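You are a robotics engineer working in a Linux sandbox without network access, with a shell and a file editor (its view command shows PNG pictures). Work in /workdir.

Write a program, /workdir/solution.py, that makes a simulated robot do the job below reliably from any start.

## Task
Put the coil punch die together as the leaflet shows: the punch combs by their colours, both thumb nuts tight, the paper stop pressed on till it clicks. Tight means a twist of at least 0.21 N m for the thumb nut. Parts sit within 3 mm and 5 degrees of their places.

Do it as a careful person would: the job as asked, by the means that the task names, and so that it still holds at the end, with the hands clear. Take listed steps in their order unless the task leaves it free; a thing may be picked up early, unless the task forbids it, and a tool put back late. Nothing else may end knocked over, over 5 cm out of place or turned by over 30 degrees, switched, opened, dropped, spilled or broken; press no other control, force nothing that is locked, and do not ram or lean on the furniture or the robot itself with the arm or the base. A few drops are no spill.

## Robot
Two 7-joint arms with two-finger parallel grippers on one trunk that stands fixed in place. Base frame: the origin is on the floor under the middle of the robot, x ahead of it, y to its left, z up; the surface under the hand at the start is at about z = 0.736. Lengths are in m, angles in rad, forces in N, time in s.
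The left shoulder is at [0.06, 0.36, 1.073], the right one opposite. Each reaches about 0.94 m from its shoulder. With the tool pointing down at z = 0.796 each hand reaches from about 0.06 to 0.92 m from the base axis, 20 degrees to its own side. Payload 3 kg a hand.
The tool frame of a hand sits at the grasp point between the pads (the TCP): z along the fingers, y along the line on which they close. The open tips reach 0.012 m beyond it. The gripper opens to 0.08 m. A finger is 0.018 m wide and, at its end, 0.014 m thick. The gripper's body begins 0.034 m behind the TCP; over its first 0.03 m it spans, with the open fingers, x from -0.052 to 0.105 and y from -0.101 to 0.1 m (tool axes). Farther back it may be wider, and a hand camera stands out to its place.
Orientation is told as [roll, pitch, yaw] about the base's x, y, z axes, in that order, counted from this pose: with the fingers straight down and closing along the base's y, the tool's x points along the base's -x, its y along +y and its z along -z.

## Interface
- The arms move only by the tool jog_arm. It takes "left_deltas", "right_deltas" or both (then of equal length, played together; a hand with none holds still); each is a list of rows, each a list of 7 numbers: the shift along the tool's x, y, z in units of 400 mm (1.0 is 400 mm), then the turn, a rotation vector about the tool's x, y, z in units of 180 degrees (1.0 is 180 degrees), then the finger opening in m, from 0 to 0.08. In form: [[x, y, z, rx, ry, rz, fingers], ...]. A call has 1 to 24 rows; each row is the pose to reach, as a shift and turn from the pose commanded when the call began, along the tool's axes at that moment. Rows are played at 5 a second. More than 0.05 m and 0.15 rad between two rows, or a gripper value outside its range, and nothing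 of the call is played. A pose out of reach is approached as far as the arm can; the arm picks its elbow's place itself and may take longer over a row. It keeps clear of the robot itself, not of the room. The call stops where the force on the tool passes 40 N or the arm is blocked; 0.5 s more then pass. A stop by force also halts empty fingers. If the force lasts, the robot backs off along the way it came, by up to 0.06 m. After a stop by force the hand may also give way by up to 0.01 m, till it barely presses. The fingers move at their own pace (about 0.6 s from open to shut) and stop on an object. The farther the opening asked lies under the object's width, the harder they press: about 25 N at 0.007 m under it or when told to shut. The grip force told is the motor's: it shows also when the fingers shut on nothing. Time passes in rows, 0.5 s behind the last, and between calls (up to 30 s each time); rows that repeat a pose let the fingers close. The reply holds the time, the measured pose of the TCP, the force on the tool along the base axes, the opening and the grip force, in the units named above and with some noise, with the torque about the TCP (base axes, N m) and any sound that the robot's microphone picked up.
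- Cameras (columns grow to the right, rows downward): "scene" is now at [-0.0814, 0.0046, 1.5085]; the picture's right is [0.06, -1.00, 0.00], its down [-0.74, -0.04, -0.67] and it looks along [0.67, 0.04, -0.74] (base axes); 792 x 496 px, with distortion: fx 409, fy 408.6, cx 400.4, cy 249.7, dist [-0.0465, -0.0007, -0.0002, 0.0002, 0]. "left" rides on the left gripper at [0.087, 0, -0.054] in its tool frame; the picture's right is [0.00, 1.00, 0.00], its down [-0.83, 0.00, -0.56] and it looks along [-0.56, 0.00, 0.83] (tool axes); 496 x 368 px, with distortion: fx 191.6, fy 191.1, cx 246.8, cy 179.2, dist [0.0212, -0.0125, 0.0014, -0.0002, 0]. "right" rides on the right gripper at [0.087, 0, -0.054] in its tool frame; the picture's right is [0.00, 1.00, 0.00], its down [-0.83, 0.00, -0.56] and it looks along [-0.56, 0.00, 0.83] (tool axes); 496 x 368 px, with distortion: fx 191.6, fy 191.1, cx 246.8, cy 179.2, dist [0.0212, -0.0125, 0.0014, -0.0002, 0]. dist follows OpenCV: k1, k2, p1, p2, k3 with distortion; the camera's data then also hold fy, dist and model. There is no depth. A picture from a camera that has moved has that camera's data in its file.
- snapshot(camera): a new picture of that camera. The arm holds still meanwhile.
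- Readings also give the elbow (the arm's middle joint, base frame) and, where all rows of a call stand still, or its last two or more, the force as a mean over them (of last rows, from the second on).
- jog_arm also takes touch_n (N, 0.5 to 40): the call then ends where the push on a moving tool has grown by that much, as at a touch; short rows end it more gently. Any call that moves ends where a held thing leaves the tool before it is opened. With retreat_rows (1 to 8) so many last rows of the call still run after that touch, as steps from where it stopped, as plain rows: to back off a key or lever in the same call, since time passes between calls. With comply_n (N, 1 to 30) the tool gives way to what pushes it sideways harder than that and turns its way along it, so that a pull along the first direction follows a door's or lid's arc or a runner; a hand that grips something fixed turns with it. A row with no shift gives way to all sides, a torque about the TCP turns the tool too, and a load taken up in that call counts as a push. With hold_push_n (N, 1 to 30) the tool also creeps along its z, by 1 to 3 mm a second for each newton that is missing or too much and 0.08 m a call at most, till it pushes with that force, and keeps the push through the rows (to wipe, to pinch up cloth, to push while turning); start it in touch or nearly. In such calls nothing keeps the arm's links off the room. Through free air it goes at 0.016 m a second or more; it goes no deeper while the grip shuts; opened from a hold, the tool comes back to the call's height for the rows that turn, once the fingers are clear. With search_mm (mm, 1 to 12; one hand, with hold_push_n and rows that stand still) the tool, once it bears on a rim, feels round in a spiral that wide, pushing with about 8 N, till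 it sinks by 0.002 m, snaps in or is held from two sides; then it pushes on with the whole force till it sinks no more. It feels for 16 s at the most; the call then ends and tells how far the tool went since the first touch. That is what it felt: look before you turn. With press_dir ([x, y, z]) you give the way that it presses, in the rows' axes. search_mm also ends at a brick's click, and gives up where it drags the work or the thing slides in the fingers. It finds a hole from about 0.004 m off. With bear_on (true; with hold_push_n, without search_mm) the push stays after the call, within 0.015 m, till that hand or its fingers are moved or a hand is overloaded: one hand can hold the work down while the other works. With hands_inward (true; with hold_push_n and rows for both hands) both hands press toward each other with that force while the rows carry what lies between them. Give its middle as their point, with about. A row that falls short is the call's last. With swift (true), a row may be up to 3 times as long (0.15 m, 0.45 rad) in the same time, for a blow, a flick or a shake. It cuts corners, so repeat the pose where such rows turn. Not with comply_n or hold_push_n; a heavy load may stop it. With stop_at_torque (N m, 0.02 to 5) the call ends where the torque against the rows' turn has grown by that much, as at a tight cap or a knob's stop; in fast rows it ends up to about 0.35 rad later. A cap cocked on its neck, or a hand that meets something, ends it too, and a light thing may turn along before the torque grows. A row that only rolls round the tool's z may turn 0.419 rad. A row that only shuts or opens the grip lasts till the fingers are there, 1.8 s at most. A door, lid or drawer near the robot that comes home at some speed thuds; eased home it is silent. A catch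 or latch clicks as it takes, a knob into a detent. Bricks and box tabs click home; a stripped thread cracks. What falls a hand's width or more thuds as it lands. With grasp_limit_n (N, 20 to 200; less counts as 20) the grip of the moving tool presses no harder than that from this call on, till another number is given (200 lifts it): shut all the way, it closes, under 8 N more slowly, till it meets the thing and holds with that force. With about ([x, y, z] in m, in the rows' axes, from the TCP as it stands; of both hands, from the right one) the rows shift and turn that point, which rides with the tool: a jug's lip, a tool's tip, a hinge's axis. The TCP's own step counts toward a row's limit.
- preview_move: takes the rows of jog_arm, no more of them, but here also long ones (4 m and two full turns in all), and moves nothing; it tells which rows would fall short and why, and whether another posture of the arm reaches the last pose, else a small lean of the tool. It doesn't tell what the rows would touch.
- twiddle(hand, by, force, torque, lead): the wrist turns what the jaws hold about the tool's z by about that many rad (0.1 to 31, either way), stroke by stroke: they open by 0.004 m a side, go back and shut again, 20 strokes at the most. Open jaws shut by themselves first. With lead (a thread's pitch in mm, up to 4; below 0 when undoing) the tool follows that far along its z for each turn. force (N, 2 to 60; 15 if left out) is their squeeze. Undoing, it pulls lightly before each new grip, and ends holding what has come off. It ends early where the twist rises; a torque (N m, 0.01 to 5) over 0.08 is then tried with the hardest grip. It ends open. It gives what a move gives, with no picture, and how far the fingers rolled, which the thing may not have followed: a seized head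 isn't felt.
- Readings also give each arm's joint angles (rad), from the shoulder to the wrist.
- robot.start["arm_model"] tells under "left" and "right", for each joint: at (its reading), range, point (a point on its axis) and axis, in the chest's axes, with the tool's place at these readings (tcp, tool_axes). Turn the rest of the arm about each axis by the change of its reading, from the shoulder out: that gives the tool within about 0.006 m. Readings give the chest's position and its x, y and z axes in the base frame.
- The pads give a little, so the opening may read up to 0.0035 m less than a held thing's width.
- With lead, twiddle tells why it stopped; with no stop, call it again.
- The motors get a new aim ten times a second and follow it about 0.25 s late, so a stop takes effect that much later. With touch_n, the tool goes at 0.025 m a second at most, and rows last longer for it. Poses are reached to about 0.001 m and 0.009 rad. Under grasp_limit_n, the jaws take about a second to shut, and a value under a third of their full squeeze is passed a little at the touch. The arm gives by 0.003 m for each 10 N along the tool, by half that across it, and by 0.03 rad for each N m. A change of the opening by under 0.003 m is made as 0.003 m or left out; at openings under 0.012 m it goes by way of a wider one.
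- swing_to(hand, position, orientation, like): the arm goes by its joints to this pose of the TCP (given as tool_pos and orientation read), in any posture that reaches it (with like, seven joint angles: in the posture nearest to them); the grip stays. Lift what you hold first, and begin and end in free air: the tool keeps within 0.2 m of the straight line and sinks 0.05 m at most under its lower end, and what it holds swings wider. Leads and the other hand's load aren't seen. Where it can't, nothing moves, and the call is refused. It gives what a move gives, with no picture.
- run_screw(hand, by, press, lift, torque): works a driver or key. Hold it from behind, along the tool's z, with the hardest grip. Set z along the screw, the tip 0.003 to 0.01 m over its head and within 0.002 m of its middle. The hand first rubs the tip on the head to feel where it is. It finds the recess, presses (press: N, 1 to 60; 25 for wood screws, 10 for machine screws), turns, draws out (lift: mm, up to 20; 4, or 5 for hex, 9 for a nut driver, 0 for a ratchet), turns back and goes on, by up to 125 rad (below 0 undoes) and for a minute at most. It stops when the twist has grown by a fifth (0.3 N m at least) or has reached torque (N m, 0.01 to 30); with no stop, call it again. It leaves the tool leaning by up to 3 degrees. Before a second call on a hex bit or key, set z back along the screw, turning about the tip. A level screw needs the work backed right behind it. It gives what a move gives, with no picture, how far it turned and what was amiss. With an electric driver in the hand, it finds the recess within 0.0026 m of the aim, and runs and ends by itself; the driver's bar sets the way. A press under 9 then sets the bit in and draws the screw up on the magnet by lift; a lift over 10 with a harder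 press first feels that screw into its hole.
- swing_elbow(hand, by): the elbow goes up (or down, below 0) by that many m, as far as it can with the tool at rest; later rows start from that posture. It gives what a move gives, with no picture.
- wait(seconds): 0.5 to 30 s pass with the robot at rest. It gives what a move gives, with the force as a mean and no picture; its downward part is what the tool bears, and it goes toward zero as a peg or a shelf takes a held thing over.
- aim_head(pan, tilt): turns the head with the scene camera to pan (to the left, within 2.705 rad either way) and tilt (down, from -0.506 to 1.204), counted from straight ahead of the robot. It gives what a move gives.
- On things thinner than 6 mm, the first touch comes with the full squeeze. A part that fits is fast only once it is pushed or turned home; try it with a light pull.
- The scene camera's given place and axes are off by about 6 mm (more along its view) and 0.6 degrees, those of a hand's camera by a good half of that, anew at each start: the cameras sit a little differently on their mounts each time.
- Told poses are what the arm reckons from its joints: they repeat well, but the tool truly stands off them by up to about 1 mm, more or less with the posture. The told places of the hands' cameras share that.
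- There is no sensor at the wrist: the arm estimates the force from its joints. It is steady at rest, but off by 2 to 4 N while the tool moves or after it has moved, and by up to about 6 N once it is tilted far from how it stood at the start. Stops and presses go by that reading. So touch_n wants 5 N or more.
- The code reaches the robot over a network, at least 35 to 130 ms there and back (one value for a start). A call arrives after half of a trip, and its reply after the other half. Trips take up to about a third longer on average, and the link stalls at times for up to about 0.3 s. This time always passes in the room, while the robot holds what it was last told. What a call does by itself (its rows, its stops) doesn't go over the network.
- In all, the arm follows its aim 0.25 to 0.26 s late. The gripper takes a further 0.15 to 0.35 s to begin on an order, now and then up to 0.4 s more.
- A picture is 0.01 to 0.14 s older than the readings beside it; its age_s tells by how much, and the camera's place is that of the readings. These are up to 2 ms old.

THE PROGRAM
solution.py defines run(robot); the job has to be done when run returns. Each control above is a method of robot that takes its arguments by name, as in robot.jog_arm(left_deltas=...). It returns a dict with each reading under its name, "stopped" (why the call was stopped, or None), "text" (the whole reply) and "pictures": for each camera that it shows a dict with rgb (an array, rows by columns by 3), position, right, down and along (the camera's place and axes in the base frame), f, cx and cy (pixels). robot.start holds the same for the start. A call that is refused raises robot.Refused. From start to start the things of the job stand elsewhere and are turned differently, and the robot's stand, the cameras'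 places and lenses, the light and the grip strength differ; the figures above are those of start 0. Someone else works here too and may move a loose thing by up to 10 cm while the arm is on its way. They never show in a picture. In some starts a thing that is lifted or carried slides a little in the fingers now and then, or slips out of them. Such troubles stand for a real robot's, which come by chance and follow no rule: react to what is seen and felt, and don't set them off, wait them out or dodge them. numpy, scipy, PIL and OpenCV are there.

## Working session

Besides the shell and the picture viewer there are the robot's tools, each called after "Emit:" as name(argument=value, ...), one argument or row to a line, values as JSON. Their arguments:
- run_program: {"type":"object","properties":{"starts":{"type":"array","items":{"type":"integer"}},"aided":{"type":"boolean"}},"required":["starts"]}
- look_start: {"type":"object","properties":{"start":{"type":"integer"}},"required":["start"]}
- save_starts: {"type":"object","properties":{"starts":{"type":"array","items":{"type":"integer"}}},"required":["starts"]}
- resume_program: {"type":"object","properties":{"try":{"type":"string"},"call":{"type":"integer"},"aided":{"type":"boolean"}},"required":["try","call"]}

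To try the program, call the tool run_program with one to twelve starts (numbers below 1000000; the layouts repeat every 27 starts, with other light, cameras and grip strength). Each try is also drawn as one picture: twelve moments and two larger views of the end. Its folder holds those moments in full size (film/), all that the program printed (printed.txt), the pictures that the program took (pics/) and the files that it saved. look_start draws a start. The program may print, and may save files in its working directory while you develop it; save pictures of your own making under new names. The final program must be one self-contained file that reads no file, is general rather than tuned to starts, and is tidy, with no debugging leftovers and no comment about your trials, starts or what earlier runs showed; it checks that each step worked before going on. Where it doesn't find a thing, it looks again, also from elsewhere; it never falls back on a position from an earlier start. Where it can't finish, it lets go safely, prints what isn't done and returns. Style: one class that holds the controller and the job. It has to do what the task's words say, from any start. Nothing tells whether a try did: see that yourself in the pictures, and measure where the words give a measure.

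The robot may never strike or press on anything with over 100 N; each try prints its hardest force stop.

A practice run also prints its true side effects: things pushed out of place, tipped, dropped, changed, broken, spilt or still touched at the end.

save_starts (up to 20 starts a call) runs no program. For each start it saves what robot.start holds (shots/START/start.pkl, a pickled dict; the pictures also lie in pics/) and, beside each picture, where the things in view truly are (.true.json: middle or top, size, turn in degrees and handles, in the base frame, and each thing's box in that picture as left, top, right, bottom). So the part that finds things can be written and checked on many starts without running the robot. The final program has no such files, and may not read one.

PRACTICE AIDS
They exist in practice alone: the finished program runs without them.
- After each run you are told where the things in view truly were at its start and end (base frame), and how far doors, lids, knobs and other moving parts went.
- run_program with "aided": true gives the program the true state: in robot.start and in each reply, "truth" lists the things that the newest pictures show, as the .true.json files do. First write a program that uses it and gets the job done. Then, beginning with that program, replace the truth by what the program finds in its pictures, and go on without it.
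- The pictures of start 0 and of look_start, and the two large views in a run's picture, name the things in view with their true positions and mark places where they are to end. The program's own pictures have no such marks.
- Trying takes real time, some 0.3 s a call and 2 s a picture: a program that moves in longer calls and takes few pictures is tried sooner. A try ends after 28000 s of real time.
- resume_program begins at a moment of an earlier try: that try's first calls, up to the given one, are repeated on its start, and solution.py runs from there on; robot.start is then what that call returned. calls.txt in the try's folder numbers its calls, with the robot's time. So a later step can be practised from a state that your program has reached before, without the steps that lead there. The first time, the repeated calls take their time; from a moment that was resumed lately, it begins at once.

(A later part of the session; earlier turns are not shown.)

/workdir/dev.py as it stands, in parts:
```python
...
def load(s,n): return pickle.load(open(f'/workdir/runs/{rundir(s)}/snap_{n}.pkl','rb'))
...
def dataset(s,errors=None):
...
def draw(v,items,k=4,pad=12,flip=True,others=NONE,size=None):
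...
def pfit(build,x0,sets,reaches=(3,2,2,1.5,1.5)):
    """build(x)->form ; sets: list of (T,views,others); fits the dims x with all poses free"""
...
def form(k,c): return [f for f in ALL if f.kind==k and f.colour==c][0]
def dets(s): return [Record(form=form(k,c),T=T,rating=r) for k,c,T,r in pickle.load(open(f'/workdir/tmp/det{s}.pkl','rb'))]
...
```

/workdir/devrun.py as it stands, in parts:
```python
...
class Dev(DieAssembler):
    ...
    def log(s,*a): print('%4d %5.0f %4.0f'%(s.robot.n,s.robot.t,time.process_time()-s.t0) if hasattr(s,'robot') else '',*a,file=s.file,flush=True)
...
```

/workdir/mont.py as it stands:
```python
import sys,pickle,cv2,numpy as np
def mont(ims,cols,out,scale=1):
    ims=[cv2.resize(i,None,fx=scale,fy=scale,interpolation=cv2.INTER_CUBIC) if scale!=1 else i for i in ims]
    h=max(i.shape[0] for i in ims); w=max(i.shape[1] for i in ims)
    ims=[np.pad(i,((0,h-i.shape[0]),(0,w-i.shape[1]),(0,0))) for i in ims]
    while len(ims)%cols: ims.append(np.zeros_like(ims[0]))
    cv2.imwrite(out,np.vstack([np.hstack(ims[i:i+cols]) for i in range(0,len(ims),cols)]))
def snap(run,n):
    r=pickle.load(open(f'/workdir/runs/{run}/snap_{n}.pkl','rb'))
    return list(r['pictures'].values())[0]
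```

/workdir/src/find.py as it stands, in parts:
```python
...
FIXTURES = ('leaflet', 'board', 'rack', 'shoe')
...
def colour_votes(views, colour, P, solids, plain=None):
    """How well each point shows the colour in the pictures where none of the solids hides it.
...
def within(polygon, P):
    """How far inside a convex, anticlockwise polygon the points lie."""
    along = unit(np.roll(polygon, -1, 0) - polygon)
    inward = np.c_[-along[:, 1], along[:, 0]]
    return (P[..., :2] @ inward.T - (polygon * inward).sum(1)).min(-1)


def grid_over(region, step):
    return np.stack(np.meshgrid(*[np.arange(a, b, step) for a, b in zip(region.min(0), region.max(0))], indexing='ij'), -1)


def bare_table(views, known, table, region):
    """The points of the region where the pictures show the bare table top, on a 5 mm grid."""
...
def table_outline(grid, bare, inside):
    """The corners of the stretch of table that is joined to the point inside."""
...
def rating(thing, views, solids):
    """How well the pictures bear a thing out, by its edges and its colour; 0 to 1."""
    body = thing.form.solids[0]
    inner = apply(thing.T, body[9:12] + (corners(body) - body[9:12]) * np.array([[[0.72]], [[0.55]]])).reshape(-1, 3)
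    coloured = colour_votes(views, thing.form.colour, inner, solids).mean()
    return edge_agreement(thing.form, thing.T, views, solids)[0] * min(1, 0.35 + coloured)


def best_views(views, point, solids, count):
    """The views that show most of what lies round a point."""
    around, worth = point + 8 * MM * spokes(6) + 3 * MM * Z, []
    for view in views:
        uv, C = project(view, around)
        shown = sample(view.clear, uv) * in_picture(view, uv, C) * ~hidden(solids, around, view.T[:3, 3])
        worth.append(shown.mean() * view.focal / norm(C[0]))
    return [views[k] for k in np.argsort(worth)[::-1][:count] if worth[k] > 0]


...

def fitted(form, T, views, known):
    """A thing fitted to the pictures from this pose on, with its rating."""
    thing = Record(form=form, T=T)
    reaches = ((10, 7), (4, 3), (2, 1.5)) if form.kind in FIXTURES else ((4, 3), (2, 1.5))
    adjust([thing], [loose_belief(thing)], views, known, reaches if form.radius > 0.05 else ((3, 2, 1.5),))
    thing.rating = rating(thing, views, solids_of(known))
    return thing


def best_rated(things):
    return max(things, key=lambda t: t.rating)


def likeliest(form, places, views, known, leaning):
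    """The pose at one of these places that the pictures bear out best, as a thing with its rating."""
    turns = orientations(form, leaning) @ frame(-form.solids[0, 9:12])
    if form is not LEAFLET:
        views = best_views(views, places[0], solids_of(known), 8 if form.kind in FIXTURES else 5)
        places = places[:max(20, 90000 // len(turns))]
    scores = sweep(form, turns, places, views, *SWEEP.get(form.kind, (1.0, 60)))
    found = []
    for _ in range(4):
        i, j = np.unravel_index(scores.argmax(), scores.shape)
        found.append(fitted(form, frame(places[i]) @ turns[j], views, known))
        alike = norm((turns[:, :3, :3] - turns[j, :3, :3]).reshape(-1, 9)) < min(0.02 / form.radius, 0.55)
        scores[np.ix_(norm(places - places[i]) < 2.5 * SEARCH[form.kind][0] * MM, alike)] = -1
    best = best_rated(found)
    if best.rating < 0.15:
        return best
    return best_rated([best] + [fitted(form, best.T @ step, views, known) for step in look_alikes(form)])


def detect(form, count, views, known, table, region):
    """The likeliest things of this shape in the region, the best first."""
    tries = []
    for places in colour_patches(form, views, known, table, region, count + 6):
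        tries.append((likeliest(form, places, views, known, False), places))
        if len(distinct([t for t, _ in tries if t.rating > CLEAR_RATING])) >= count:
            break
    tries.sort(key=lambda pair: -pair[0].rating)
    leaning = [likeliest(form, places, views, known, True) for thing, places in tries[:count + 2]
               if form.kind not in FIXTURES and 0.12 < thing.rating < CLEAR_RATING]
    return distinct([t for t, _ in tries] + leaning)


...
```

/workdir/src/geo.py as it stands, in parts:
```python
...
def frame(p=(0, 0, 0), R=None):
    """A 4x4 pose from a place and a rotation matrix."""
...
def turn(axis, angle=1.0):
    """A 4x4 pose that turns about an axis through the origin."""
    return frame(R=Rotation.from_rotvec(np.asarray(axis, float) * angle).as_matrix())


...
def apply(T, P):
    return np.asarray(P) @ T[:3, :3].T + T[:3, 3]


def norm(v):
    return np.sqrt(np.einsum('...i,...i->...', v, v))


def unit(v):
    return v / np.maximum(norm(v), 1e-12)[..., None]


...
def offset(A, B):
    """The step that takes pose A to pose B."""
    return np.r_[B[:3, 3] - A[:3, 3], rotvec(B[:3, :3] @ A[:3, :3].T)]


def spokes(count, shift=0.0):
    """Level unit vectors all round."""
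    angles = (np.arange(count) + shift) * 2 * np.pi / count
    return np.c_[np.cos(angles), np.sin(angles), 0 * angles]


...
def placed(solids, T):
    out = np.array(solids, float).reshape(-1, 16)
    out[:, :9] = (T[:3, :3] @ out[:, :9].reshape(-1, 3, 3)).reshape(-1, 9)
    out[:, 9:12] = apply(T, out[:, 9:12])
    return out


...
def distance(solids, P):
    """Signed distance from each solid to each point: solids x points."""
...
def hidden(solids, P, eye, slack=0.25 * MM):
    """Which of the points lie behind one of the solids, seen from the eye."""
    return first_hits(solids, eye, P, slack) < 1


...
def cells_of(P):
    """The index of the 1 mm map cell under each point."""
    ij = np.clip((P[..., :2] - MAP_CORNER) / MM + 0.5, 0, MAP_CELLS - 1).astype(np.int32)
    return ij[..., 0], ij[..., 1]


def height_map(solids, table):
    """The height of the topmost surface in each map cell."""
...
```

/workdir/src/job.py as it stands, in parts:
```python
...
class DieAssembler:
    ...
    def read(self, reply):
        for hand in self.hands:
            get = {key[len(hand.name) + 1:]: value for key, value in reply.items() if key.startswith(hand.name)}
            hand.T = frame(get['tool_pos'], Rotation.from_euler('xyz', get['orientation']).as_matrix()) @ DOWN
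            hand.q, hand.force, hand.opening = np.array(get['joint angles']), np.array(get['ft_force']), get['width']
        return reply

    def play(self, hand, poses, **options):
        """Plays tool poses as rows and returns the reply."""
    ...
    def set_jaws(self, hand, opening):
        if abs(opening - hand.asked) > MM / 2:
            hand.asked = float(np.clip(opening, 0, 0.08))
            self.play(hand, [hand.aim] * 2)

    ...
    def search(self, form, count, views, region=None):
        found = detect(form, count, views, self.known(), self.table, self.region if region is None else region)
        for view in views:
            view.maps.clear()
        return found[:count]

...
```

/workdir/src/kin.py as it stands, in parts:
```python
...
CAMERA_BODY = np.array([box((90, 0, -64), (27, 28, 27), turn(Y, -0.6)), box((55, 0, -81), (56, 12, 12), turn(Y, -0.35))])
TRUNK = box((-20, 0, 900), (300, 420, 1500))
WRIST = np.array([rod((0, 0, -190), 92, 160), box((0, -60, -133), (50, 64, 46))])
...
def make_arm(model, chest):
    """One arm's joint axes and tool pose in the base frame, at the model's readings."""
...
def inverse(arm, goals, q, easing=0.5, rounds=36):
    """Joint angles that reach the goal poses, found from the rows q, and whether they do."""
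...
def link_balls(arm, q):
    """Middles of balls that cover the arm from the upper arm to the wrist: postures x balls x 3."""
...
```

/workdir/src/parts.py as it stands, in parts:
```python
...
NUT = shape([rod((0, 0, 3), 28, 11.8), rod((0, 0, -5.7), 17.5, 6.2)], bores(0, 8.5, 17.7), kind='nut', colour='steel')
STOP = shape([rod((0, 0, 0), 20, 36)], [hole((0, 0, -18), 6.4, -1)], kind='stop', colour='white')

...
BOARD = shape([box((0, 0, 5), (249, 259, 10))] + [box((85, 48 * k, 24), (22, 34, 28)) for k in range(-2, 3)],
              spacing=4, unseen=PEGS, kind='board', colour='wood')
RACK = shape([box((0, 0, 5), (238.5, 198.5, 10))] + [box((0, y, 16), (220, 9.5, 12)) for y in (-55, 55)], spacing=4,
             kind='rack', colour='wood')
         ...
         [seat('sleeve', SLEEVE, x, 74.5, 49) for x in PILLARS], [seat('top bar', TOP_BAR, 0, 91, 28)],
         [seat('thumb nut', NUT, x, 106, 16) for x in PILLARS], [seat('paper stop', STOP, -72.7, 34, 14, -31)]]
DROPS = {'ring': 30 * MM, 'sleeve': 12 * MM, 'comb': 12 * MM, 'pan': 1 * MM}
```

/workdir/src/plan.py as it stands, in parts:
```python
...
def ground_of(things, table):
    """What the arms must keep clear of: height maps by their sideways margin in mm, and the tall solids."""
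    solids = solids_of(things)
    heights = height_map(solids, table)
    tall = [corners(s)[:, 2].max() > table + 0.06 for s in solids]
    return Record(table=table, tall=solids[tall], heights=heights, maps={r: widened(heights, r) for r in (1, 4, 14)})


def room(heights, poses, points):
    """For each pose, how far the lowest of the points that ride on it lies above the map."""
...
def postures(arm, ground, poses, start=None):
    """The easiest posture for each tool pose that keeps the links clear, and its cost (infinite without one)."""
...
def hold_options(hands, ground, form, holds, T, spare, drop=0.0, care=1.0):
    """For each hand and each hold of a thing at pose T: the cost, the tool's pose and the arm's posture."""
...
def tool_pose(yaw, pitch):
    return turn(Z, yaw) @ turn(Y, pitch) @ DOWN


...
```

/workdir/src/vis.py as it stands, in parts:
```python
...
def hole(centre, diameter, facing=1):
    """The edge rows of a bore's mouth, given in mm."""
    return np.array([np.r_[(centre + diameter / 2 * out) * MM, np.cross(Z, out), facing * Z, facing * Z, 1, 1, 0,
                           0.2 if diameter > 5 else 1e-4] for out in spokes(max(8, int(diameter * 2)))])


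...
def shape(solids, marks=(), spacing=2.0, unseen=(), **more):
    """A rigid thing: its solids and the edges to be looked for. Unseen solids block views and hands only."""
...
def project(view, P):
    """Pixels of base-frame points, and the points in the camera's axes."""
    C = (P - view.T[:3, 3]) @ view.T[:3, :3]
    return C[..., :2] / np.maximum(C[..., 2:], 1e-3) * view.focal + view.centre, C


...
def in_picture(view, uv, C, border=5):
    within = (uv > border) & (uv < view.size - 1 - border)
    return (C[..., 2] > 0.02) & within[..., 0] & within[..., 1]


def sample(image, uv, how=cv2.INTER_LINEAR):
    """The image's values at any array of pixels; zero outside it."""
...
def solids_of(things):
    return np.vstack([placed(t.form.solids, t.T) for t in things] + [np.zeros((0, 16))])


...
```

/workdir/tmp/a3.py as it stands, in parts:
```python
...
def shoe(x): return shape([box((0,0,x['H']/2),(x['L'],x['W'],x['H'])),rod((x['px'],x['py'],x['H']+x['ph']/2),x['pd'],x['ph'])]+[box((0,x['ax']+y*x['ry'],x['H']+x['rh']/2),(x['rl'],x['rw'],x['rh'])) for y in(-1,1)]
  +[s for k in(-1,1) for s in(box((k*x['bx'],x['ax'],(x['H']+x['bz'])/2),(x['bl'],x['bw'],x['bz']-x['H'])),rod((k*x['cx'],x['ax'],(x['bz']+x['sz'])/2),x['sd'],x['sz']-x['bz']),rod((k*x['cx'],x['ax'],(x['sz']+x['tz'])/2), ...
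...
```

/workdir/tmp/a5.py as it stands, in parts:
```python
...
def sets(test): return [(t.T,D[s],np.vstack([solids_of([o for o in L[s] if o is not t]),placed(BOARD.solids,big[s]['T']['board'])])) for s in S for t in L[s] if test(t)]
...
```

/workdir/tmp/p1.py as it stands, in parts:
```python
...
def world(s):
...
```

Emit:
resume_program(
  try="016_start7",
  call=476,
  aided=true,
)

```text
start 7: the program ran to its end; ended at 941 s after 13 calls; force stops 0; side effects: none; picture: runs/017_start7/film.png
truly, at the start (base frame, m): die shoe middle [0.607, 0.066, 0.805], turned -172.0 degrees; chip pan middle [0.793, 0.091, 0.757], turned 79.0 degrees; die plate middle [0.625, 0.308, 0.775], turned -93.0 degrees; guide plate middle [0.703, 0.335, 0.776], turned -94.0 degrees; top bar middle [0.785, 0.299, 0.776], turned -93.0 degrees; punch comb middle [0.8, -0.193, 0.769], turned 76.0 degrees; punch comb middle [0.838, -0.3, 0.77], turned 163.0 degrees; punch comb middle [0.693, -0.415, 0.771], turned -124.0 degrees; punch comb middle [0.845, -0.344, 0.77], turned -170.0 degrees; punch comb middle [0.804, -0.252, 0.769], turned 129.0 degrees; spacer ring middle [0.629, -0.171, 0.761], turned -87.0 degrees; pillar sleeve middle [0.486, -0.071, 0.759], turned -42.0 degrees; spacer ring middle [0.699, -0.203, 0.761], turned -80.0 degrees; pillar sleeve middle [0.793, -0.125, 0.759], turned -113.0 degrees; thumb nut middle [0.612, -0.259, 0.767], turned -70.0 degrees; thumb nut middle [0.589, -0.314, 0.767], turned 7.0 degrees
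truly, at the end (base frame, m): die shoe middle [0.607, 0.066, 0.805], turned -172.0 degrees; chip pan middle [0.609, 0.054, 0.773], turned 8.0 degrees; die plate middle [0.609, 0.054, 0.789], turned 8.0 degrees; guide plate middle [0.609, 0.054, 0.806], turned 8.0 degrees; top bar middle [0.609, 0.054, 0.839], turned 8.0 degrees; punch comb middle [0.658, 0.061, 0.811], turned -172.0 degrees; punch comb middle [0.584, 0.05, 0.811], turned 8.0 degrees; punch comb middle [0.609, 0.054, 0.81], turned 8.0 degrees; punch comb middle [0.633, 0.057, 0.811], turned 8.0 degrees; punch comb middle [0.56, 0.047, 0.812], turned -172.0 degrees; pillar sleeve middle [0.693, 0.066, 0.822], turned 9.0 degrees; pillar sleeve middle [0.525, 0.042, 0.823], turned -32.0 degrees; thumb nut middle [0.693, 0.066, 0.854], turned -89.0 degrees; leaflet middle [0.978, 0.097, 0.881], turned -101.0 degrees
```

```bash
cd /workdir; ./lg
```

```text
 477 742 0 [([0.693, 0.067, 0.861], -42.0, 0), ([0.589, -0.314, 0.767], 7.0, 0)]
 480 745 0 [([0.693, 0.067, 0.861], -42.0, 0), ([0.589, -0.314, 0.767], 7.0, 0)]
 483 752 0 down z117.9 err [-0. 0.7 -0.1] F [1.4 0.3 2.5] w41.6 
 484 804 0 <twiddle> fingers rolled: 14.992 / strokes: 6
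 484 804 0 z114.8 [-0.2 0. -3.2] [-0.3 0.5 -140.] [0.8 -1. 0.8] 0.0456 [-0.09, 0.09, -0.32] ['stopped', 'text', 'time_s', 'right_tool_pos', 'right_orientation', 'right_ft_force', 'right_mean force', 'right_torque', 'right_width', 'right_gripper_force', 'right_joint angles', 'right_elbow', 'chest position', 'chest axes', 'head pan, tilt', 'fingers rolled', 'strokes', 'truth', 'pictures']
 485 804 0 [([0.693, 0.067, 0.858], 177.0, 0), ([0.589, -0.314, 0.767], 7.0, 0)]
 486 866 0 <twiddle> fingers rolled: 14.992 / strokes: 6
 486 866 0 z111.3 [-1.4 -0.1 -6.7] [-0.4 0.7 -100.3] [1.6 0.8 0.4] 0.0456 [-0.37, 0.12, -0.1] 
 487 866 0 [([0.693, 0.067, 0.855], 36.0, 0), ([0.589, -0.314, 0.767], 7.0, 0)]
 488 941 0 <twiddle> fingers rolled: 12.985 / strokes: 8 / stopped: the twist at the wrist rose to the torque asked for
 488 941 0 z111.7 [0. -1.2 -6.3] [0.4 0. 18.9] [0.8 0.1 -0.9] 0.0462 [-0.33, -0.07, -0.1] 
 489 941 0 [([0.693, 0.066, 0.854], -89.0, 0), ([0.589, -0.314, 0.767], 7.0, 0)]
 489 941 0 8
left_gripper_force: 0.0
left_joint angles: [-0.56, -0.595, -0.152, 2.62, -0.096, 1.115, -0.042]
left_elbow: [-0.04, 0.3119, 1.3801]
right_tool_pos: [0.6932, 0.0655, 0.8594]
right_orientation: [0.0, -0.007, 1.782]
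right_ft_force: [0.8, 0.1, -0.9]
right_mean force: [0.9, 0.09, -0.88]
right_torque: [-0.33, -0.07, -0.1]
right_width: 0.0462
right_gripper_force: 0.1
right_joint angles: [0.895, 1.0, -0.482, 1.164, 0.468, 1.079, -1.396]
right_elbow: [0.281, -0.145, 1.1821]
chest position: [-0.0002, 0.0, 1.0731]
chest axes: [[1.0, 0.0, 0.0], [0.0, 1.0, 0.0], [0.0, 0.0, 1.0]]
head pan, tilt: [0.098, 0.852]
fingers rolled: 12.985
strokes: 8
stopped: the twist at the wrist rose to the torque asked for
```

```bash
cd /workdir; cat > solution.py <<'E'
exec(open('/workdir/devrun.py').read())
def run(robot):
    d=Dev(robot,'/workdir/runs/016_start7/state_nut.pkl')
    try:
        h=d.hands[1]; h.load=None; d.read(robot.start); h.aim=h.T; h.asked=.046
        def yaw():
            r=d.robot.snapshot(camera='right'); return [t['yaw'] for t in r['truth'] if t['name']=='thumb nut'][0]
        def sweep(name,n,step,look=False):
            out=[]; T0=h.T
            for k in range(n):
                r=d.play(h,[h.aim@turn(Z,step/2)]+[h.aim@turn(Z,step)]*2)
                out.append('%.2f(%.1f)'%(r['right_torque'][2],np.degrees(offset(h.aim,h.T)[5]))+(' y%d'%yaw() if look and k%3==2 else ''))
            d.log(name,' '.join(out),'w%.1f'%(h.opening*1000),r['right_gripper_force'])
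        sweep('free+',6,.1); sweep('free-',6,-.1)
        d.set_jaws(h,0); d.log(yaw()); sweep('grip+',12,.04,True); sweep('grip-',18,-.04,True)
        d.log(d.robot.last.keys())
    except Exception: d.log(traceback.format_exc()[-700:])
E
```

```text
(no output)
```

Emit:
resume_program(
  try="017_start7",
  call=488,
  aided=true,
)

```text
start 7: the program ran to its end; ended at 992 s after 54 calls; force stops 0; side effects: die nut is still touched; picture: runs/018_start7/film.png
truly, at the start (base frame, m): die shoe middle [0.607, 0.066, 0.805], turned -172.0 degrees; chip pan middle [0.793, 0.091, 0.757], turned 79.0 degrees; die plate middle [0.625, 0.308, 0.775], turned -93.0 degrees; guide plate middle [0.703, 0.335, 0.776], turned -94.0 degrees; top bar middle [0.785, 0.299, 0.776], turned -93.0 degrees; punch comb middle [0.8, -0.193, 0.769], turned 76.0 degrees; punch comb middle [0.838, -0.3, 0.77], turned 163.0 degrees; punch comb middle [0.693, -0.415, 0.771], turned -124.0 degrees; punch comb middle [0.845, -0.344, 0.77], turned -170.0 degrees; punch comb middle [0.804, -0.252, 0.769], turned 129.0 degrees; spacer ring middle [0.629, -0.171, 0.761], turned -87.0 degrees; pillar sleeve middle [0.486, -0.071, 0.759], turned -42.0 degrees; spacer ring middle [0.699, -0.203, 0.761], turned -80.0 degrees; pillar sleeve middle [0.793, -0.125, 0.759], turned -113.0 degrees; thumb nut middle [0.612, -0.259, 0.767], turned -70.0 degrees; thumb nut middle [0.589, -0.314, 0.767], turned 7.0 degrees
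truly, at the end (base frame, m): die shoe middle [0.607, 0.066, 0.805], turned -172.0 degrees; chip pan middle [0.609, 0.054, 0.773], turned 8.0 degrees; die plate middle [0.609, 0.054, 0.789], turned 8.0 degrees; guide plate middle [0.609, 0.054, 0.806], turned 8.0 degrees; top bar middle [0.609, 0.054, 0.839], turned 8.0 degrees; punch comb middle [0.658, 0.061, 0.811], turned -172.0 degrees; punch comb middle [0.584, 0.05, 0.811], turned 8.0 degrees; punch comb middle [0.609, 0.054, 0.81], turned 8.0 degrees; punch comb middle [0.633, 0.057, 0.811], turned 8.0 degrees; punch comb middle [0.56, 0.047, 0.812], turned -172.0 degrees; pillar sleeve middle [0.693, 0.066, 0.822], turned 9.0 degrees; pillar sleeve middle [0.525, 0.042, 0.823], turned -32.0 degrees; thumb nut middle [0.693, 0.066, 0.854], turned -87.0 degrees; leaflet middle [0.978, 0.097, 0.881], turned -101.0 degrees
```

```bash
cd /workdir; ./lg
```

```text
 482 948 0 free+ -0.13(-0.3) -0.12(-0.1) -0.22(-0.3) -0.12(-0.2) -0.13(0.1) -0.13(-0.1) w46.2 0.0
 488 955 0 free- 0.00(-0.2) -0.09(-0.1) -0.05(-0.3) -0.11(-0.1) -0.14(0.1) -0.14(-0.1) w46.2 0.0
 490 957 0 -89.0
 506 971 0 grip+ 0.20(0.3) 0.28(0.3) 0.07(0.3) y-89 0.02(0.1) 0.09(0.2) 0.01(0.2) y-89 -0.11(0.1) -0.08(-0.1) -0.04(-0.2) y-89 -0.06(-0.2) 0.18(0.2) 0.23(0.5) y-89 w28.9 21.1
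 530 992 0 grip- -0.24(-0.5) -0.31(-0.8) -0.31(-0.6) y-88 -0.31(-0.5) -0.17(-0.6) -0.16(-0.5) y-88 -0.08(-0.2) -0.13(-0.3) -0.20(-0.3) y-88 -0.20(-0.3) -0.11(-0.2) -0.04(-0.3) y-88 -0.19(-0.1) -0.17(-0.2) -0.33(-0.5) y-88 -0.35(-0.6) -0.28(-0.6) -0.26(-0.6) y-87 w29.4 20.7
 530 992 0 dict_keys(['stopped', 'text', 'taken', 'truth', 'pictures'])
```

```bash
cd /workdir; export OMP_NUM_THREADS=1
cat > tmp/p3.py <<'E'
__name__='x'; exec(open('tmp/p1.py').read())
for s in list(range(27))[int(sys.argv[1])::2]:
    hands,fix,parts,z=world(s); shoe=fix[0]; line=''
    full=fix+[Record(form=p.form,T=shoe.T@p.T) for st in STEPS[:8] for p in st]; g=ground_of(full,z)
    for p in STEPS[7]:
        T=np.array([frame((shoe.T@p.T)[:3,3]+Z*.008)@tool_pose(a,0) for a in np.arange(12)*np.pi/6])
        gap=room(g.maps[4],T,BODY_POINTS).min()
        line+=' nut gap%.0f '%(gap*1000)+' '.join('%s%d/%.2f'%(h.name[0],np.isfinite(postures(h.arm,g,T)[1]).sum(),norm((T[0,:2,3]-h.arm.points[1,:2]))) for h in hands)
    h=H[id(STOP)]; b=hold_options(hands,g,STOP,h,shoe.T@STEPS[8][0].T,4*MM)
    lean=np.degrees(np.arccos(-h.poses[:,2,2]))*np.sign(h.poses[:,2,0])
    line+=' stop '+' '.join('%s%s'%(n[0],(lambda l:'-' if not len(l) else '%.0f..%.0f'%(l.min(),l.max()))(lean[np.isfinite(o.costs)])) for n,o in b.items())
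    print(s,line,flush=True)
E
(python tmp/p3.py 0 > tmp/o0.txt 2>&1 & python tmp/p3.py 1 > tmp/o1.txt 2>&1; wait); cat tmp/o0.txt tmp/o1.txt | grep -v holds| sort -n
python - <<'E'
exec(open('/workdir/dev.py').read())
import glob
for f in sorted(glob.glob('runs/017_start7/v*.pkl')+glob.glob('runs/018_start7/v*.pkl')): print(f)
big=pickle.load(open('tmp/big.pkl','rb')); ims=[]
for s in (0,2,3,4,7,8,11,13,14,19):
    D=dets(s); t=[t for t in D if t.form is STOP][0]; V,_=dataset(s,big[s]['E'])
    for v in best_views(list(V.values()),t.T[:3,3],solids_of(D[:3]),2): ims.append(cv2.resize(draw(v,[(STOP,t.T)],size=160,pad=6),(160,160)))
mont(ims,8,'tmp/a.png')
E
```

```text
0  nut gap33 l3/0.62 r6/0.60 nut gap33 l10/0.76 r11/0.75 stop l-30..-30 r-50..70
1  nut gap33 l11/0.79 r0/0.85 nut gap33 l11/0.62 r0/0.78 stop l-50..60 r-
2  nut gap33 l12/0.75 r0/0.95 nut gap33 l11/0.70 r0/0.79 stop l-50..70 r-
3  nut gap33 l10/0.69 r10/0.71 nut gap33 l7/0.53 r0/0.61 stop l-50..70 r-
4  nut gap33 l10/0.60 r0/0.71 nut gap33 l11/0.52 r0/0.81 stop l-50..60 r-40..40
5  nut gap33 l0/0.79 r12/0.72 nut gap33 l11/0.70 r0/0.79 stop l- r0..10
6  nut gap33 l10/0.74 r11/0.72 nut gap33 l0/0.90 r0/0.86 stop l- r-50..70
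7  nut gap33 l11/0.70 r1/0.76 nut gap33 l6/0.56 r0/0.61 stop l-50..70 r-
8  nut gap33 l10/0.78 r11/0.79 nut gap33 l11/0.63 r0/0.77 stop l0..10 r-
9  nut gap33 l11/0.67 r0/0.85 nut gap33 l10/0.72 r11/0.74 stop l-50..70 r-
10  nut gap33 l10/0.70 r10/0.73 nut gap33 l11/0.57 r0/0.76 stop l-40..40 r-
11  nut gap33 l11/0.63 r0/0.82 nut gap33 l10/0.70 r9/0.73 stop l-50..70 r-50..-50
12  nut gap33 l12/0.66 r0/0.90 nut gap33 l11/0.52 r0/0.74 stop l-50..70 r-
13  nut gap33 l10/0.58 r2/0.67 nut gap33 l11/0.71 r0/0.83 stop l0..10 r-50..70
14  nut gap33 l11/0.62 r0/0.84 nut gap33 l10/0.65 r4/0.71 stop l-50..70 r-
15  nut gap33 l11/0.57 r0/0.74 nut gap33 l11/0.73 r0/0.88 stop l0..40 r-50..70
16  nut gap33 l11/0.55 r0/0.83 nut gap33 l11/0.67 r0/0.79 stop l-50..70 r-
17  nut gap33 l11/0.73 r0/0.84 nut gap33 l10/0.63 r8/0.67 stop l-50..70 r-
18  nut gap33 l11/0.73 r0/0.88 nut gap33 l12/0.67 r0/0.97 stop l0..10 r-
19  nut gap33 l10/0.53 r0/0.64 nut gap33 l11/0.50 r0/0.78 stop l-50..60 r-50..70
20  nut gap33 l12/0.55 r0/0.85 nut gap33 l12/0.72 r0/0.96 stop l-30..70 r-50..60
21  nut gap33 l10/0.59 r0/0.69 nut gap33 l11/0.73 r0/0.85 stop l0..20 r-50..70
22  nut gap33 l12/0.69 r0/0.91 nut gap33 l11/0.75 r0/0.82 stop l-50..70 r-
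23  nut gap33 l11/0.60 r0/0.73 nut gap33 l4/0.69 r11/0.63 stop l-50..70 r-50..-40
24  nut gap33 l11/0.65 r0/0.83 nut gap33 l10/0.70 r11/0.72 stop l-50..70 r-50..-50
25  nut gap33 l11/0.77 r10/0.81 nut gap33 l11/0.72 r0/0.91 stop l- r-
26  nut gap33 l10/0.75 r11/0.77 nut gap33 l2/0.65 r11/0.60 stop l-50..70 r-
```

View /workdir/tmp/a.png

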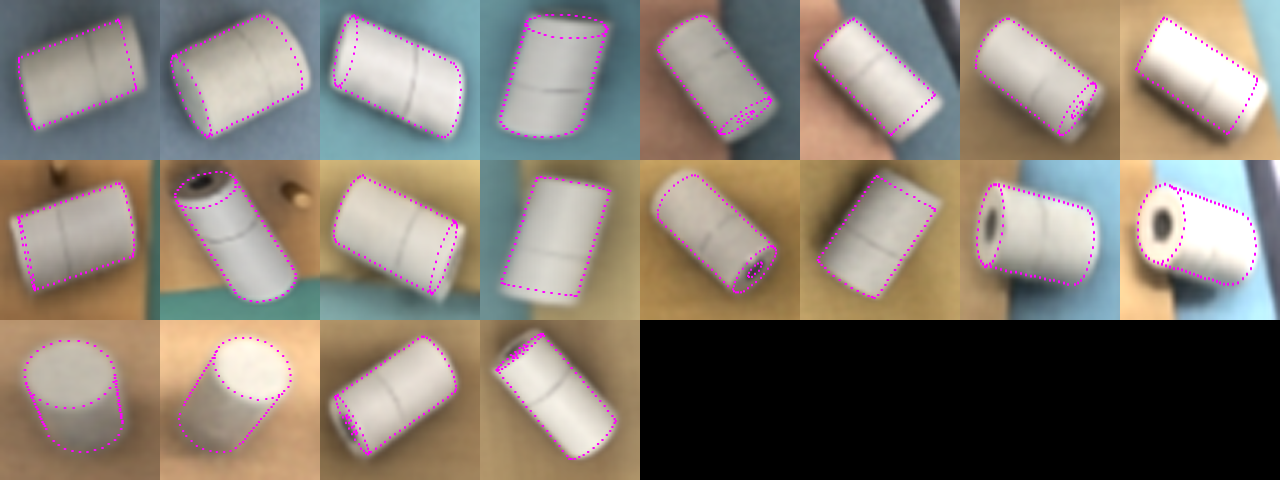

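```bash
cd /workdir; export OMP_NUM_THREADS=1; cat > tmp/e2.py <<'E'
__name__='x'; exec(open('/workdir/dev.py').read())
big=pickle.load(open('tmp/big.pkl','rb')); sets=[]
for s in (0,2,4,7,8,11,14,19,13):
    D=dets(s); t=[t for t in D if t.form is STOP][0]; V,_=dataset(s,big[s]['E'])
    vs=best_views(list(V.values()),t.T[:3,3],solids_of(D[:3]),5)
    f=shape([rod((0,0,0),20,39.5)],kind='stop',colour='white'); t=fitted(f,t.T,vs,D[:3]); t=fitted(f,t.T,vs,D[:3])
    # which end is dark
    dk=[]
    for k in(-1,1):
        c=apply(t.T,[0,0,k*.02]); w=[(unit(v.T[:3,3]-c)@t.T[:3,2]*k,v) for v in vs]; a,v=max(w,key=lambda x:x[0])
        dk.append('%.2f/%.2f'%(a,sample(v.rgb,project(v,c[None])[0]).mean()/sample(v.rgb,project(v,apply(t.T,spokes(8)*.007+[0,0,k*.02]))[0]).mean()))
    # groove profile
    zs=np.arange(-16,16.1,1); pr=0
    for v in vs:
        e=apply(inv(t.T),v.T[:3,3]); o=unit(e*[1,1,0]); P=np.array([[rotv*.01+Z*z*MM for z in zs] for rotv in [apply(turn(Z,a),o) for a in(-.5,-.25,0,.25,.5)]])
        g=sample(v.rgb,project(v,apply(t.T,P))[0]).mean((0,2)); pr=pr+g/np.median(g)/len(vs)
    print(s,'%.2f'%t.rating,dk,zs[pr.argmin()],pr.min().round(2))
    sets.append((t.T,vs,solids_of(D[:3])))
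pfit(lambda x:shape([rod((0,0,0),x['d'],x['l'])]),dict(d=20,l=39.5),sets)
st=pickle.load(open(f'/workdir/shots/3/start.pkl','rb')); chest=frame(st['chest position'],np.array(st['chest axes']).T); arm=make_arm(st['arm_model']['right'],chest)
print(arm.points[:2],arm.axes[:2],arm.low,arm.high)
T=(frame([.5,.07,.85])@tool_pose(.5,0))[None]; q,ok=inverse(arm,T,EASY_JOINTS[None]); print(q,ok,link_balls(arm,q)[0,:4])
E
python tmp/e2.py; grep -o '"name": "paper stop[^}]*}' -r shots/*/pics/*.true.json | head -3
```

```text
0 0.68 ['-0.06/1.09', '0.64/1.01'] -4.0 0.78
2 0.63 ['0.21/0.78', '0.74/0.95'] -4.0 0.97
4 0.67 ['0.21/0.68', '0.26/0.94'] -4.0 0.95
7 0.71 ['0.18/0.97', '0.80/0.24'] 4.0 0.95
8 0.74 ['0.62/0.97', '0.51/0.56'] 4.0 0.97
11 0.69 ['0.33/0.59', '0.50/0.94'] -4.0 0.95
14 0.61 ['-0.73/0.93', '0.91/1.00'] -16.0 0.81
19 0.77 ['0.49/0.82', '-0.02/1.05'] -4.0 0.94
13 0.69 ['-0.41/0.79', '0.88/0.28'] -16.0 nan
n 3304 med|r| 0.203 {'d': 20.34, 'l': 39.1}
[[ 0.06  -0.36   1.073]
 [ 0.06  -0.36   1.073]] [[ 0.     0.     1.   ]
 [-0.11   0.994  0.   ]] [-2.712 -1.628 -2.712  0.455 -2.712 -0.456 -3.498] [2.742 1.608 2.742 2.917 2.742 3.004 1.957]
[[ 0.649  0.513  0.128  1.969 -0.102  0.666  0.341]] [ True] [[ 0.129 -0.302  1.167]
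 [ 0.182 -0.258  1.238]
 [ 0.234 -0.215  1.308]
 [ 0.275 -0.171  1.258]]/workdir/tmp/e2.py:16: RuntimeWarning: invalid value encountered in divide
  g=sample(v.rgb,project(v,apply(t.T,P))[0]).mean((0,2)); pr=pr+g/np.median(g)/len(vs)
```

```bash
cd /workdir; export OMP_NUM_THREADS=1; python - <<'E'
def sub(p,pairs):
    s=open(p).read()
    for a,b in pairs:
        assert a in s,(p,a)
        s=s.replace(a,b)
    open(p,'w').write(s)
sub('src/kin.py',[("box((-20, 0, 900), (300, 420, 1500))","box((-110, 0, 1100), (200, 200, 1000))")])
sub('src/parts.py',[("STOP = shape([rod((0, 0, 0), 20, 36)], [hole((0, 0, -18), 6.4, -1)]","STOP = shape([rod((0, 0, 0), 20.2, 39.2)], [hole((0, 0, -19.6), 6.4, -1)]"),
("-72.7, 34, 14, -31","-72.7, 35.6, 14, -31"),
("RACK = ","SLOTS = np.array([box((85, 48 * k, 26), (10, 30, 32)) for k in range(-2, 3)])\nRACK = ")])
sub('src/find.py',[
('''def best_views(''','''def plausibility(thing, known, table):
    """How well a loose thing could rest at its pose, neither sunk into others nor afloat; 0 to 1."""
    P = apply(thing.T, np.vstack([thing.form.hull, thing.form.edges[:200, :3]]))
    gaps = distance(solids_of(known), P).min(0, initial=1.0)
    for slots in (placed(SLOTS, t.T) for t in known if t.form is BOARD):
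        gaps[distance(slots, P).min(0) < 0] = 0
    gap = np.minimum(gaps, P[:, 2] - table).min()
    return 1 / (1 + (max(-gap - 1.5 * MM, gap - 2.5 * MM, 0) / (5 * MM)) ** 2)


def hole_evidence(T, views, solids):
    """Above zero if the pictures show the paper stop's hole and groove where the pose puts them, else below."""
    total = 0.0
    for view, end in itertools.product(views, (-1, 1)):
        eye = apply(inv(T), view.T[:3, 3])
        side = np.array([apply(turn(Z, a), unit(eye * [1, 1, 0])) for a in np.linspace(-0.6, 0.6, 7)])
        face, groove = end * 19.6 * MM * Z, 10.1 * MM * side + end * 4 * MM * Z
        for mark, beside, squarely, gain in (
                (face[None], face + 7 * MM * spokes(8), end * unit(eye - face)[2], 1),
                (groove, np.vstack([groove + 2.5 * MM * Z, groove - 2.5 * MM * Z]), norm(unit(eye)[:2]) - 0.4, 8)):
            P = apply(T, np.vstack([mark, beside]))
            uv, C = project(view, P)
            shown = in_picture(view, uv, C) & ~hidden(np.vstack([solids, view.robot]), P, view.T[:3, 3])
            if squarely > 0.15 and shown.all():
                light = sample(view.rgb, uv).mean(-1)
                darker = 1 - light[:len(mark)].mean() / light[len(mark):].mean()
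                total -= end * np.clip(gain * darker - 0.15, -0.3, 0.8) * squarely * min(0.2 / norm(C[0]), 1.5)
    return total


def best_views('''),
('''def fitted(form, T, views, known):''','''def fitted(form, T, views, known, table):'''),
('''    thing.rating = rating(thing, views, solids_of(known))
    return thing''','''    if form is STOP and hole_evidence(thing.T, views, solids_of(known)) < 0:
        thing.T = thing.T @ turn(X, np.pi)
    thing.rating = rating(thing, views, solids_of(known))
    if form.kind not in FIXTURES:
        thing.rating *= plausibility(thing, known, table)
    return thing'''),
("def likeliest(form, places, views, known, leaning):","def likeliest(form, places, views, known, table, leaning):"),
("turns[j], views, known))","turns[j], views, known, table))"),
("best.T @ step, views, known)","best.T @ step, views, known, table)"),
("views, known, False)","views, known, table, False)"),
("views, known, True)","views, known, table, True)"),
('''def detect(form, count''','''def wooden_slab(form, views, known, table, region):
    """The board or the rack, found by the footprint that its wood leaves on the table."""
    grid = grid_over(region, 5 * MM)
    P = np.c_[grid.reshape(-1, 2), np.full(grid.size // 2, table + 10 * MM)]
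    wood, bare = (colour_votes(views, colour, P, solids_of(known)).reshape(grid.shape[:2]) for colour in ('wood', 'table'))
    taken = height_map(solids_of([t for t in known if t.form.kind in FIXTURES]), table)[cells_of(grid)] > table
    votes = np.float32(np.where(taken, -1, wood - bare))
    near = np.stack(np.meshgrid(*[np.arange(-42, 43) * 5 * MM] * 2, [0], indexing='ij'), -1)[:, :, 0]
    peaks = []
    for heading in np.radians(np.arange(0, 180, 4)):
        outside = (np.abs(apply(turn(Z, -heading), near))[..., :2] - form.solids[0, 12:14]).max(-1)
        kernel = np.select([outside < -0.03, outside < 0, outside < 0.02], [0.3, 1, -1], 0)
        score = cv2.filter2D(votes, -1, np.float32(kernel), borderType=cv2.BORDER_CONSTANT)
        for _ in range(2):
            place = grid[np.unravel_index(score.argmax(), score.shape)]
            peaks.append((score.max(), frame([*place, table]) @ turn(Z, heading)))
            score[norm(grid - place) < 0.15] = -np.inf
    found = []
    for _, T in sorted(peaks, key=lambda peak: -peak[0]):
        if len(found) < 3 and all(norm((T - t.T)[:3, 3]) > 0.12 for t in found):
            close = best_views(views, T[:3, 3] + 0.03 * Z, solids_of(known), 8)
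            found.append(best_rated([fitted(form, T @ turn(Z, k * np.pi / 2), close, known, table)
                                     for k in range(4 if form is BOARD else 2)]))
    return best_rated(found)


def detect(form, count'''),
])
E
cat > tmp/d6.py <<'E'
exec(open('/workdir/dev.py').read())
big=pickle.load(open('tmp/big.pkl','rb'))
REG0=np.array([[.3,-.55],[1.1,-.55],[1.1,.75],[.3,.75]])
for s in list(range(27))[int(sys.argv[1])::2]:
    V,cams=dataset(s,big[s]['E']); vs=list(V.values()); D=dets(s); z=big[s]['T']['shoe'][2,3]; known=D[:2]; t0=time.time(); line=''
    g,b=bare_table(vs,known,z,REG0)
    for f in (BOARD,RACK):
        t=wooden_slab(f,vs,known,z,REG0); known=known+[t]; T=big[s]['T'][f.kind]
        line+=' %s %.0fmm %.0fdeg r%.2f'%(f.kind,norm((t.T-T)[:2,3])*1000,np.degrees(norm(offset(t.T,T)[3:])),t.rating)
    print(s,'%.0fs'%(time.time()-t0),line,flush=True)
E
(python tmp/d6.py 0 > tmp/o0.txt 2>&1 & python tmp/d6.py 1 > tmp/o1.txt 2>&1; wait); cat tmp/o0.txt tmp/o1.txt | sort -n
```

```text
0 2s  board 0mm 0deg r0.65 rack 0mm 180deg r0.60
1 1s  board 993mm 73deg r0.04 rack 1076mm 114deg r0.05
2 1s  board 959mm 90deg r0.05 rack 1066mm 37deg r0.04
3 1s  board 1020mm 75deg r0.06 rack 1038mm 126deg r0.04
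4 1s  board 993mm 75deg r0.07 rack 1063mm 133deg r0.05
5 1s  board 1086mm 161deg r0.09 rack 934mm 130deg r0.06
6 1s  board 0mm 0deg r0.69 rack 0mm 180deg r0.40
7 1s  board 1104mm 82deg r0.16 rack 911mm 127deg r0.06
8 1s  board 0mm 0deg r0.68 rack 0mm 180deg r0.44
9 1s  board 1035mm 9deg r0.08 rack 541mm 52deg r0.06
10 1s  board 0mm 0deg r0.73 rack 0mm 0deg r0.54
11 1s  board 0mm 0deg r0.64 rack 0mm 0deg r0.26
12 1s  board 949mm 74deg r0.08 rack 1156mm 42deg r0.05
13 1s  board 0mm 0deg r0.74 rack 0mm 180deg r0.25
14 1s  board 1021mm 161deg r0.09 rack 1020mm 53deg r0.06
15 2s  board 0mm 0deg r0.69 rack 0mm 0deg r0.60
16 1s  board 995mm 104deg r0.06 rack 1124mm 141deg r0.06
17 1s  board 1044mm 158deg r0.09 rack 993mm 46deg r0.05
18 1s  board 899mm 105deg r0.05 rack 1138mm 126deg r0.05
19 1s  board 0mm 0deg r0.74 rack 0mm 180deg r0.33
20 1s  board 0mm 0deg r0.62 rack 0mm 0deg r0.37
21 2s  board 0mm 0deg r0.66 rack 1mm 0deg r0.38
22 1s  board 959mm 114deg r0.05 rack 1090mm 39deg r0.05
23 1s  board 0mm 0deg r0.63 rack 0mm 180deg r0.53
24 2s  board 0mm 0deg r0.72 rack 0mm 180deg r0.55
25 1s  board 1000mm 174deg r0.08 rack 1000mm 53deg r0.05
26 1s  board 1100mm 70deg r0.05 rack 980mm 45deg r0.04
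```

```bash
cd /workdir; export OMP_NUM_THREADS=1; cat > sub.py <<'E'
def sub(p,*pairs):
    p='/workdir/'+p; s=open(p).read()
    for a,b in pairs:
        assert s.count(a)==1,(p,s.count(a),a)
        s=s.replace(a,b)
    open(p,'w').write(s)
def between(p,a,b,new):
    p='/workdir/'+p; s=open(p).read(); i=s.index(a); j=s.index(b,i+1) if b else len(s)
    open(p,'w').write(s[:i]+new+s[j:])
E
python - <<'E'
from sub import *
sub('src/find.py',("np.where(taken, -1, wood - bare))","np.where(taken, -1, wood - bare) * (within(region, grid) > 0))"))
sub('tmp/d6.py',("g,b=bare_table(vs,known,z,REG0)","REG=table_outline(*bare_table(vs,known,z,REG0),D[0].T[:3,3])"),("known,z,REG0); known=","known,z,REG); known="))
E
(python tmp/d6.py 0 > tmp/o0.txt 2>&1 & python tmp/d6.py 1 > tmp/o1.txt 2>&1; wait); cat tmp/o0.txt tmp/o1.txt | sort -n | awk '{printf "%s %s %s %s | %s %s %s ;  ", $1,$4,$5,$6,$8,$9,$10; if(NR%3==0) print ""}'
```

```text
0 0mm 0deg r0.65 | 0mm 180deg r0.60 ;  1 365mm 90deg r0.06 | 714mm 0deg r0.10 ;  2 371mm 91deg r0.07 | 762mm 0deg r0.08 ;  
3 487mm 121deg r0.04 | 881mm 46deg r0.04 ;  4 485mm 136deg r0.05 | 847mm 45deg r0.05 ;  5 1096mm 132deg r0.07 | 604mm 139deg r0.09 ;  
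6 0mm 0deg r0.69 | 0mm 180deg r0.40 ;  7 1104mm 82deg r0.16 | 599mm 118deg r0.05 ;  8 0mm 0deg r0.68 | 0mm 180deg r0.44 ;  
9 972mm 145deg r0.03 | 472mm 63deg r0.03 ;  10 0mm 0deg r0.73 | 0mm 0deg r0.54 ;  11 0mm 0deg r0.64 | 0mm 0deg r0.26 ;  
12 931mm 34deg r0.07 | 704mm 90deg r0.07 ;  13 0mm 0deg r0.74 | 0mm 180deg r0.25 ;  14 806mm 156deg r0.06 | 827mm 161deg r0.03 ;  
15 0mm 0deg r0.69 | 0mm 0deg r0.60 ;  16 1002mm 140deg r0.06 | 537mm 134deg r0.06 ;  17 1087mm 133deg r0.08 | 593mm 141deg r0.05 ;  
18 919mm 125deg r0.05 | 507mm 131deg r0.06 ;  19 0mm 0deg r0.74 | 0mm 180deg r0.33 ;  20 0mm 0deg r0.62 | 0mm 0deg r0.37 ;  
21 0mm 0deg r0.66 | 1mm 0deg r0.38 ;  22 453mm 138deg r0.05 | 872mm 40deg r0.06 ;  23 0mm 0deg r0.63 | 0mm 180deg r0.53 ;  
24 0mm 0deg r0.72 | 0mm 180deg r0.55 ;  25 927mm 71deg r0.06 | 431mm 161deg r0.09 ;  26 1115mm 46deg r0.06 | 637mm 134deg r0.06 ;  
```

```bash
cd /workdir; export OMP_NUM_THREADS=1; cat > tmp/d7.py <<'E'
exec(open('/workdir/dev.py').read())
big=pickle.load(open('tmp/big.pkl','rb'))
REG0=np.array([[.3,-.55],[1.1,-.55],[1.1,.75],[.3,.75]]); ims=[]
for s in (0,1,2,5,7,9):
    V,cams=dataset(s,big[s]['E']); vs=list(V.values()); D=dets(s); z=big[s]['T']['shoe'][2,3]; known=D[:2]
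    region=table_outline(*bare_table(vs,known,z,REG0),D[0].T[:3,3]); grid=grid_over(REG0,.005); P=np.c_[grid.reshape(-1,2),np.full(grid.size//2,z+.01)]
    w,b=(colour_votes(vs,c,P,solids_of(known)).reshape(grid.shape[:2]) for c in('wood','table'))
    hm=height_map(solids_of(known),z); print(s,(hm[cells_of(grid)]>z).mean(),hm.min()-z)
    ims.append(np.uint8(np.dstack([b,(within(region,grid)>0)*.25,w])*255)[::-1,::-1])
mont(ims,3,'tmp/a.png',1.5)
E
python tmp/d7.py
```

```text
0 0.07899038461538462 -1.1414781342367064e-08
1 1.0 1.943438665552577e-08
2 1.0 2.6969963928813456e-08
5 1.0 1.6662460633476428e-08
7 1.0 7.794897394219902e-09
9 1.0 1.9853857669005492e-08
```

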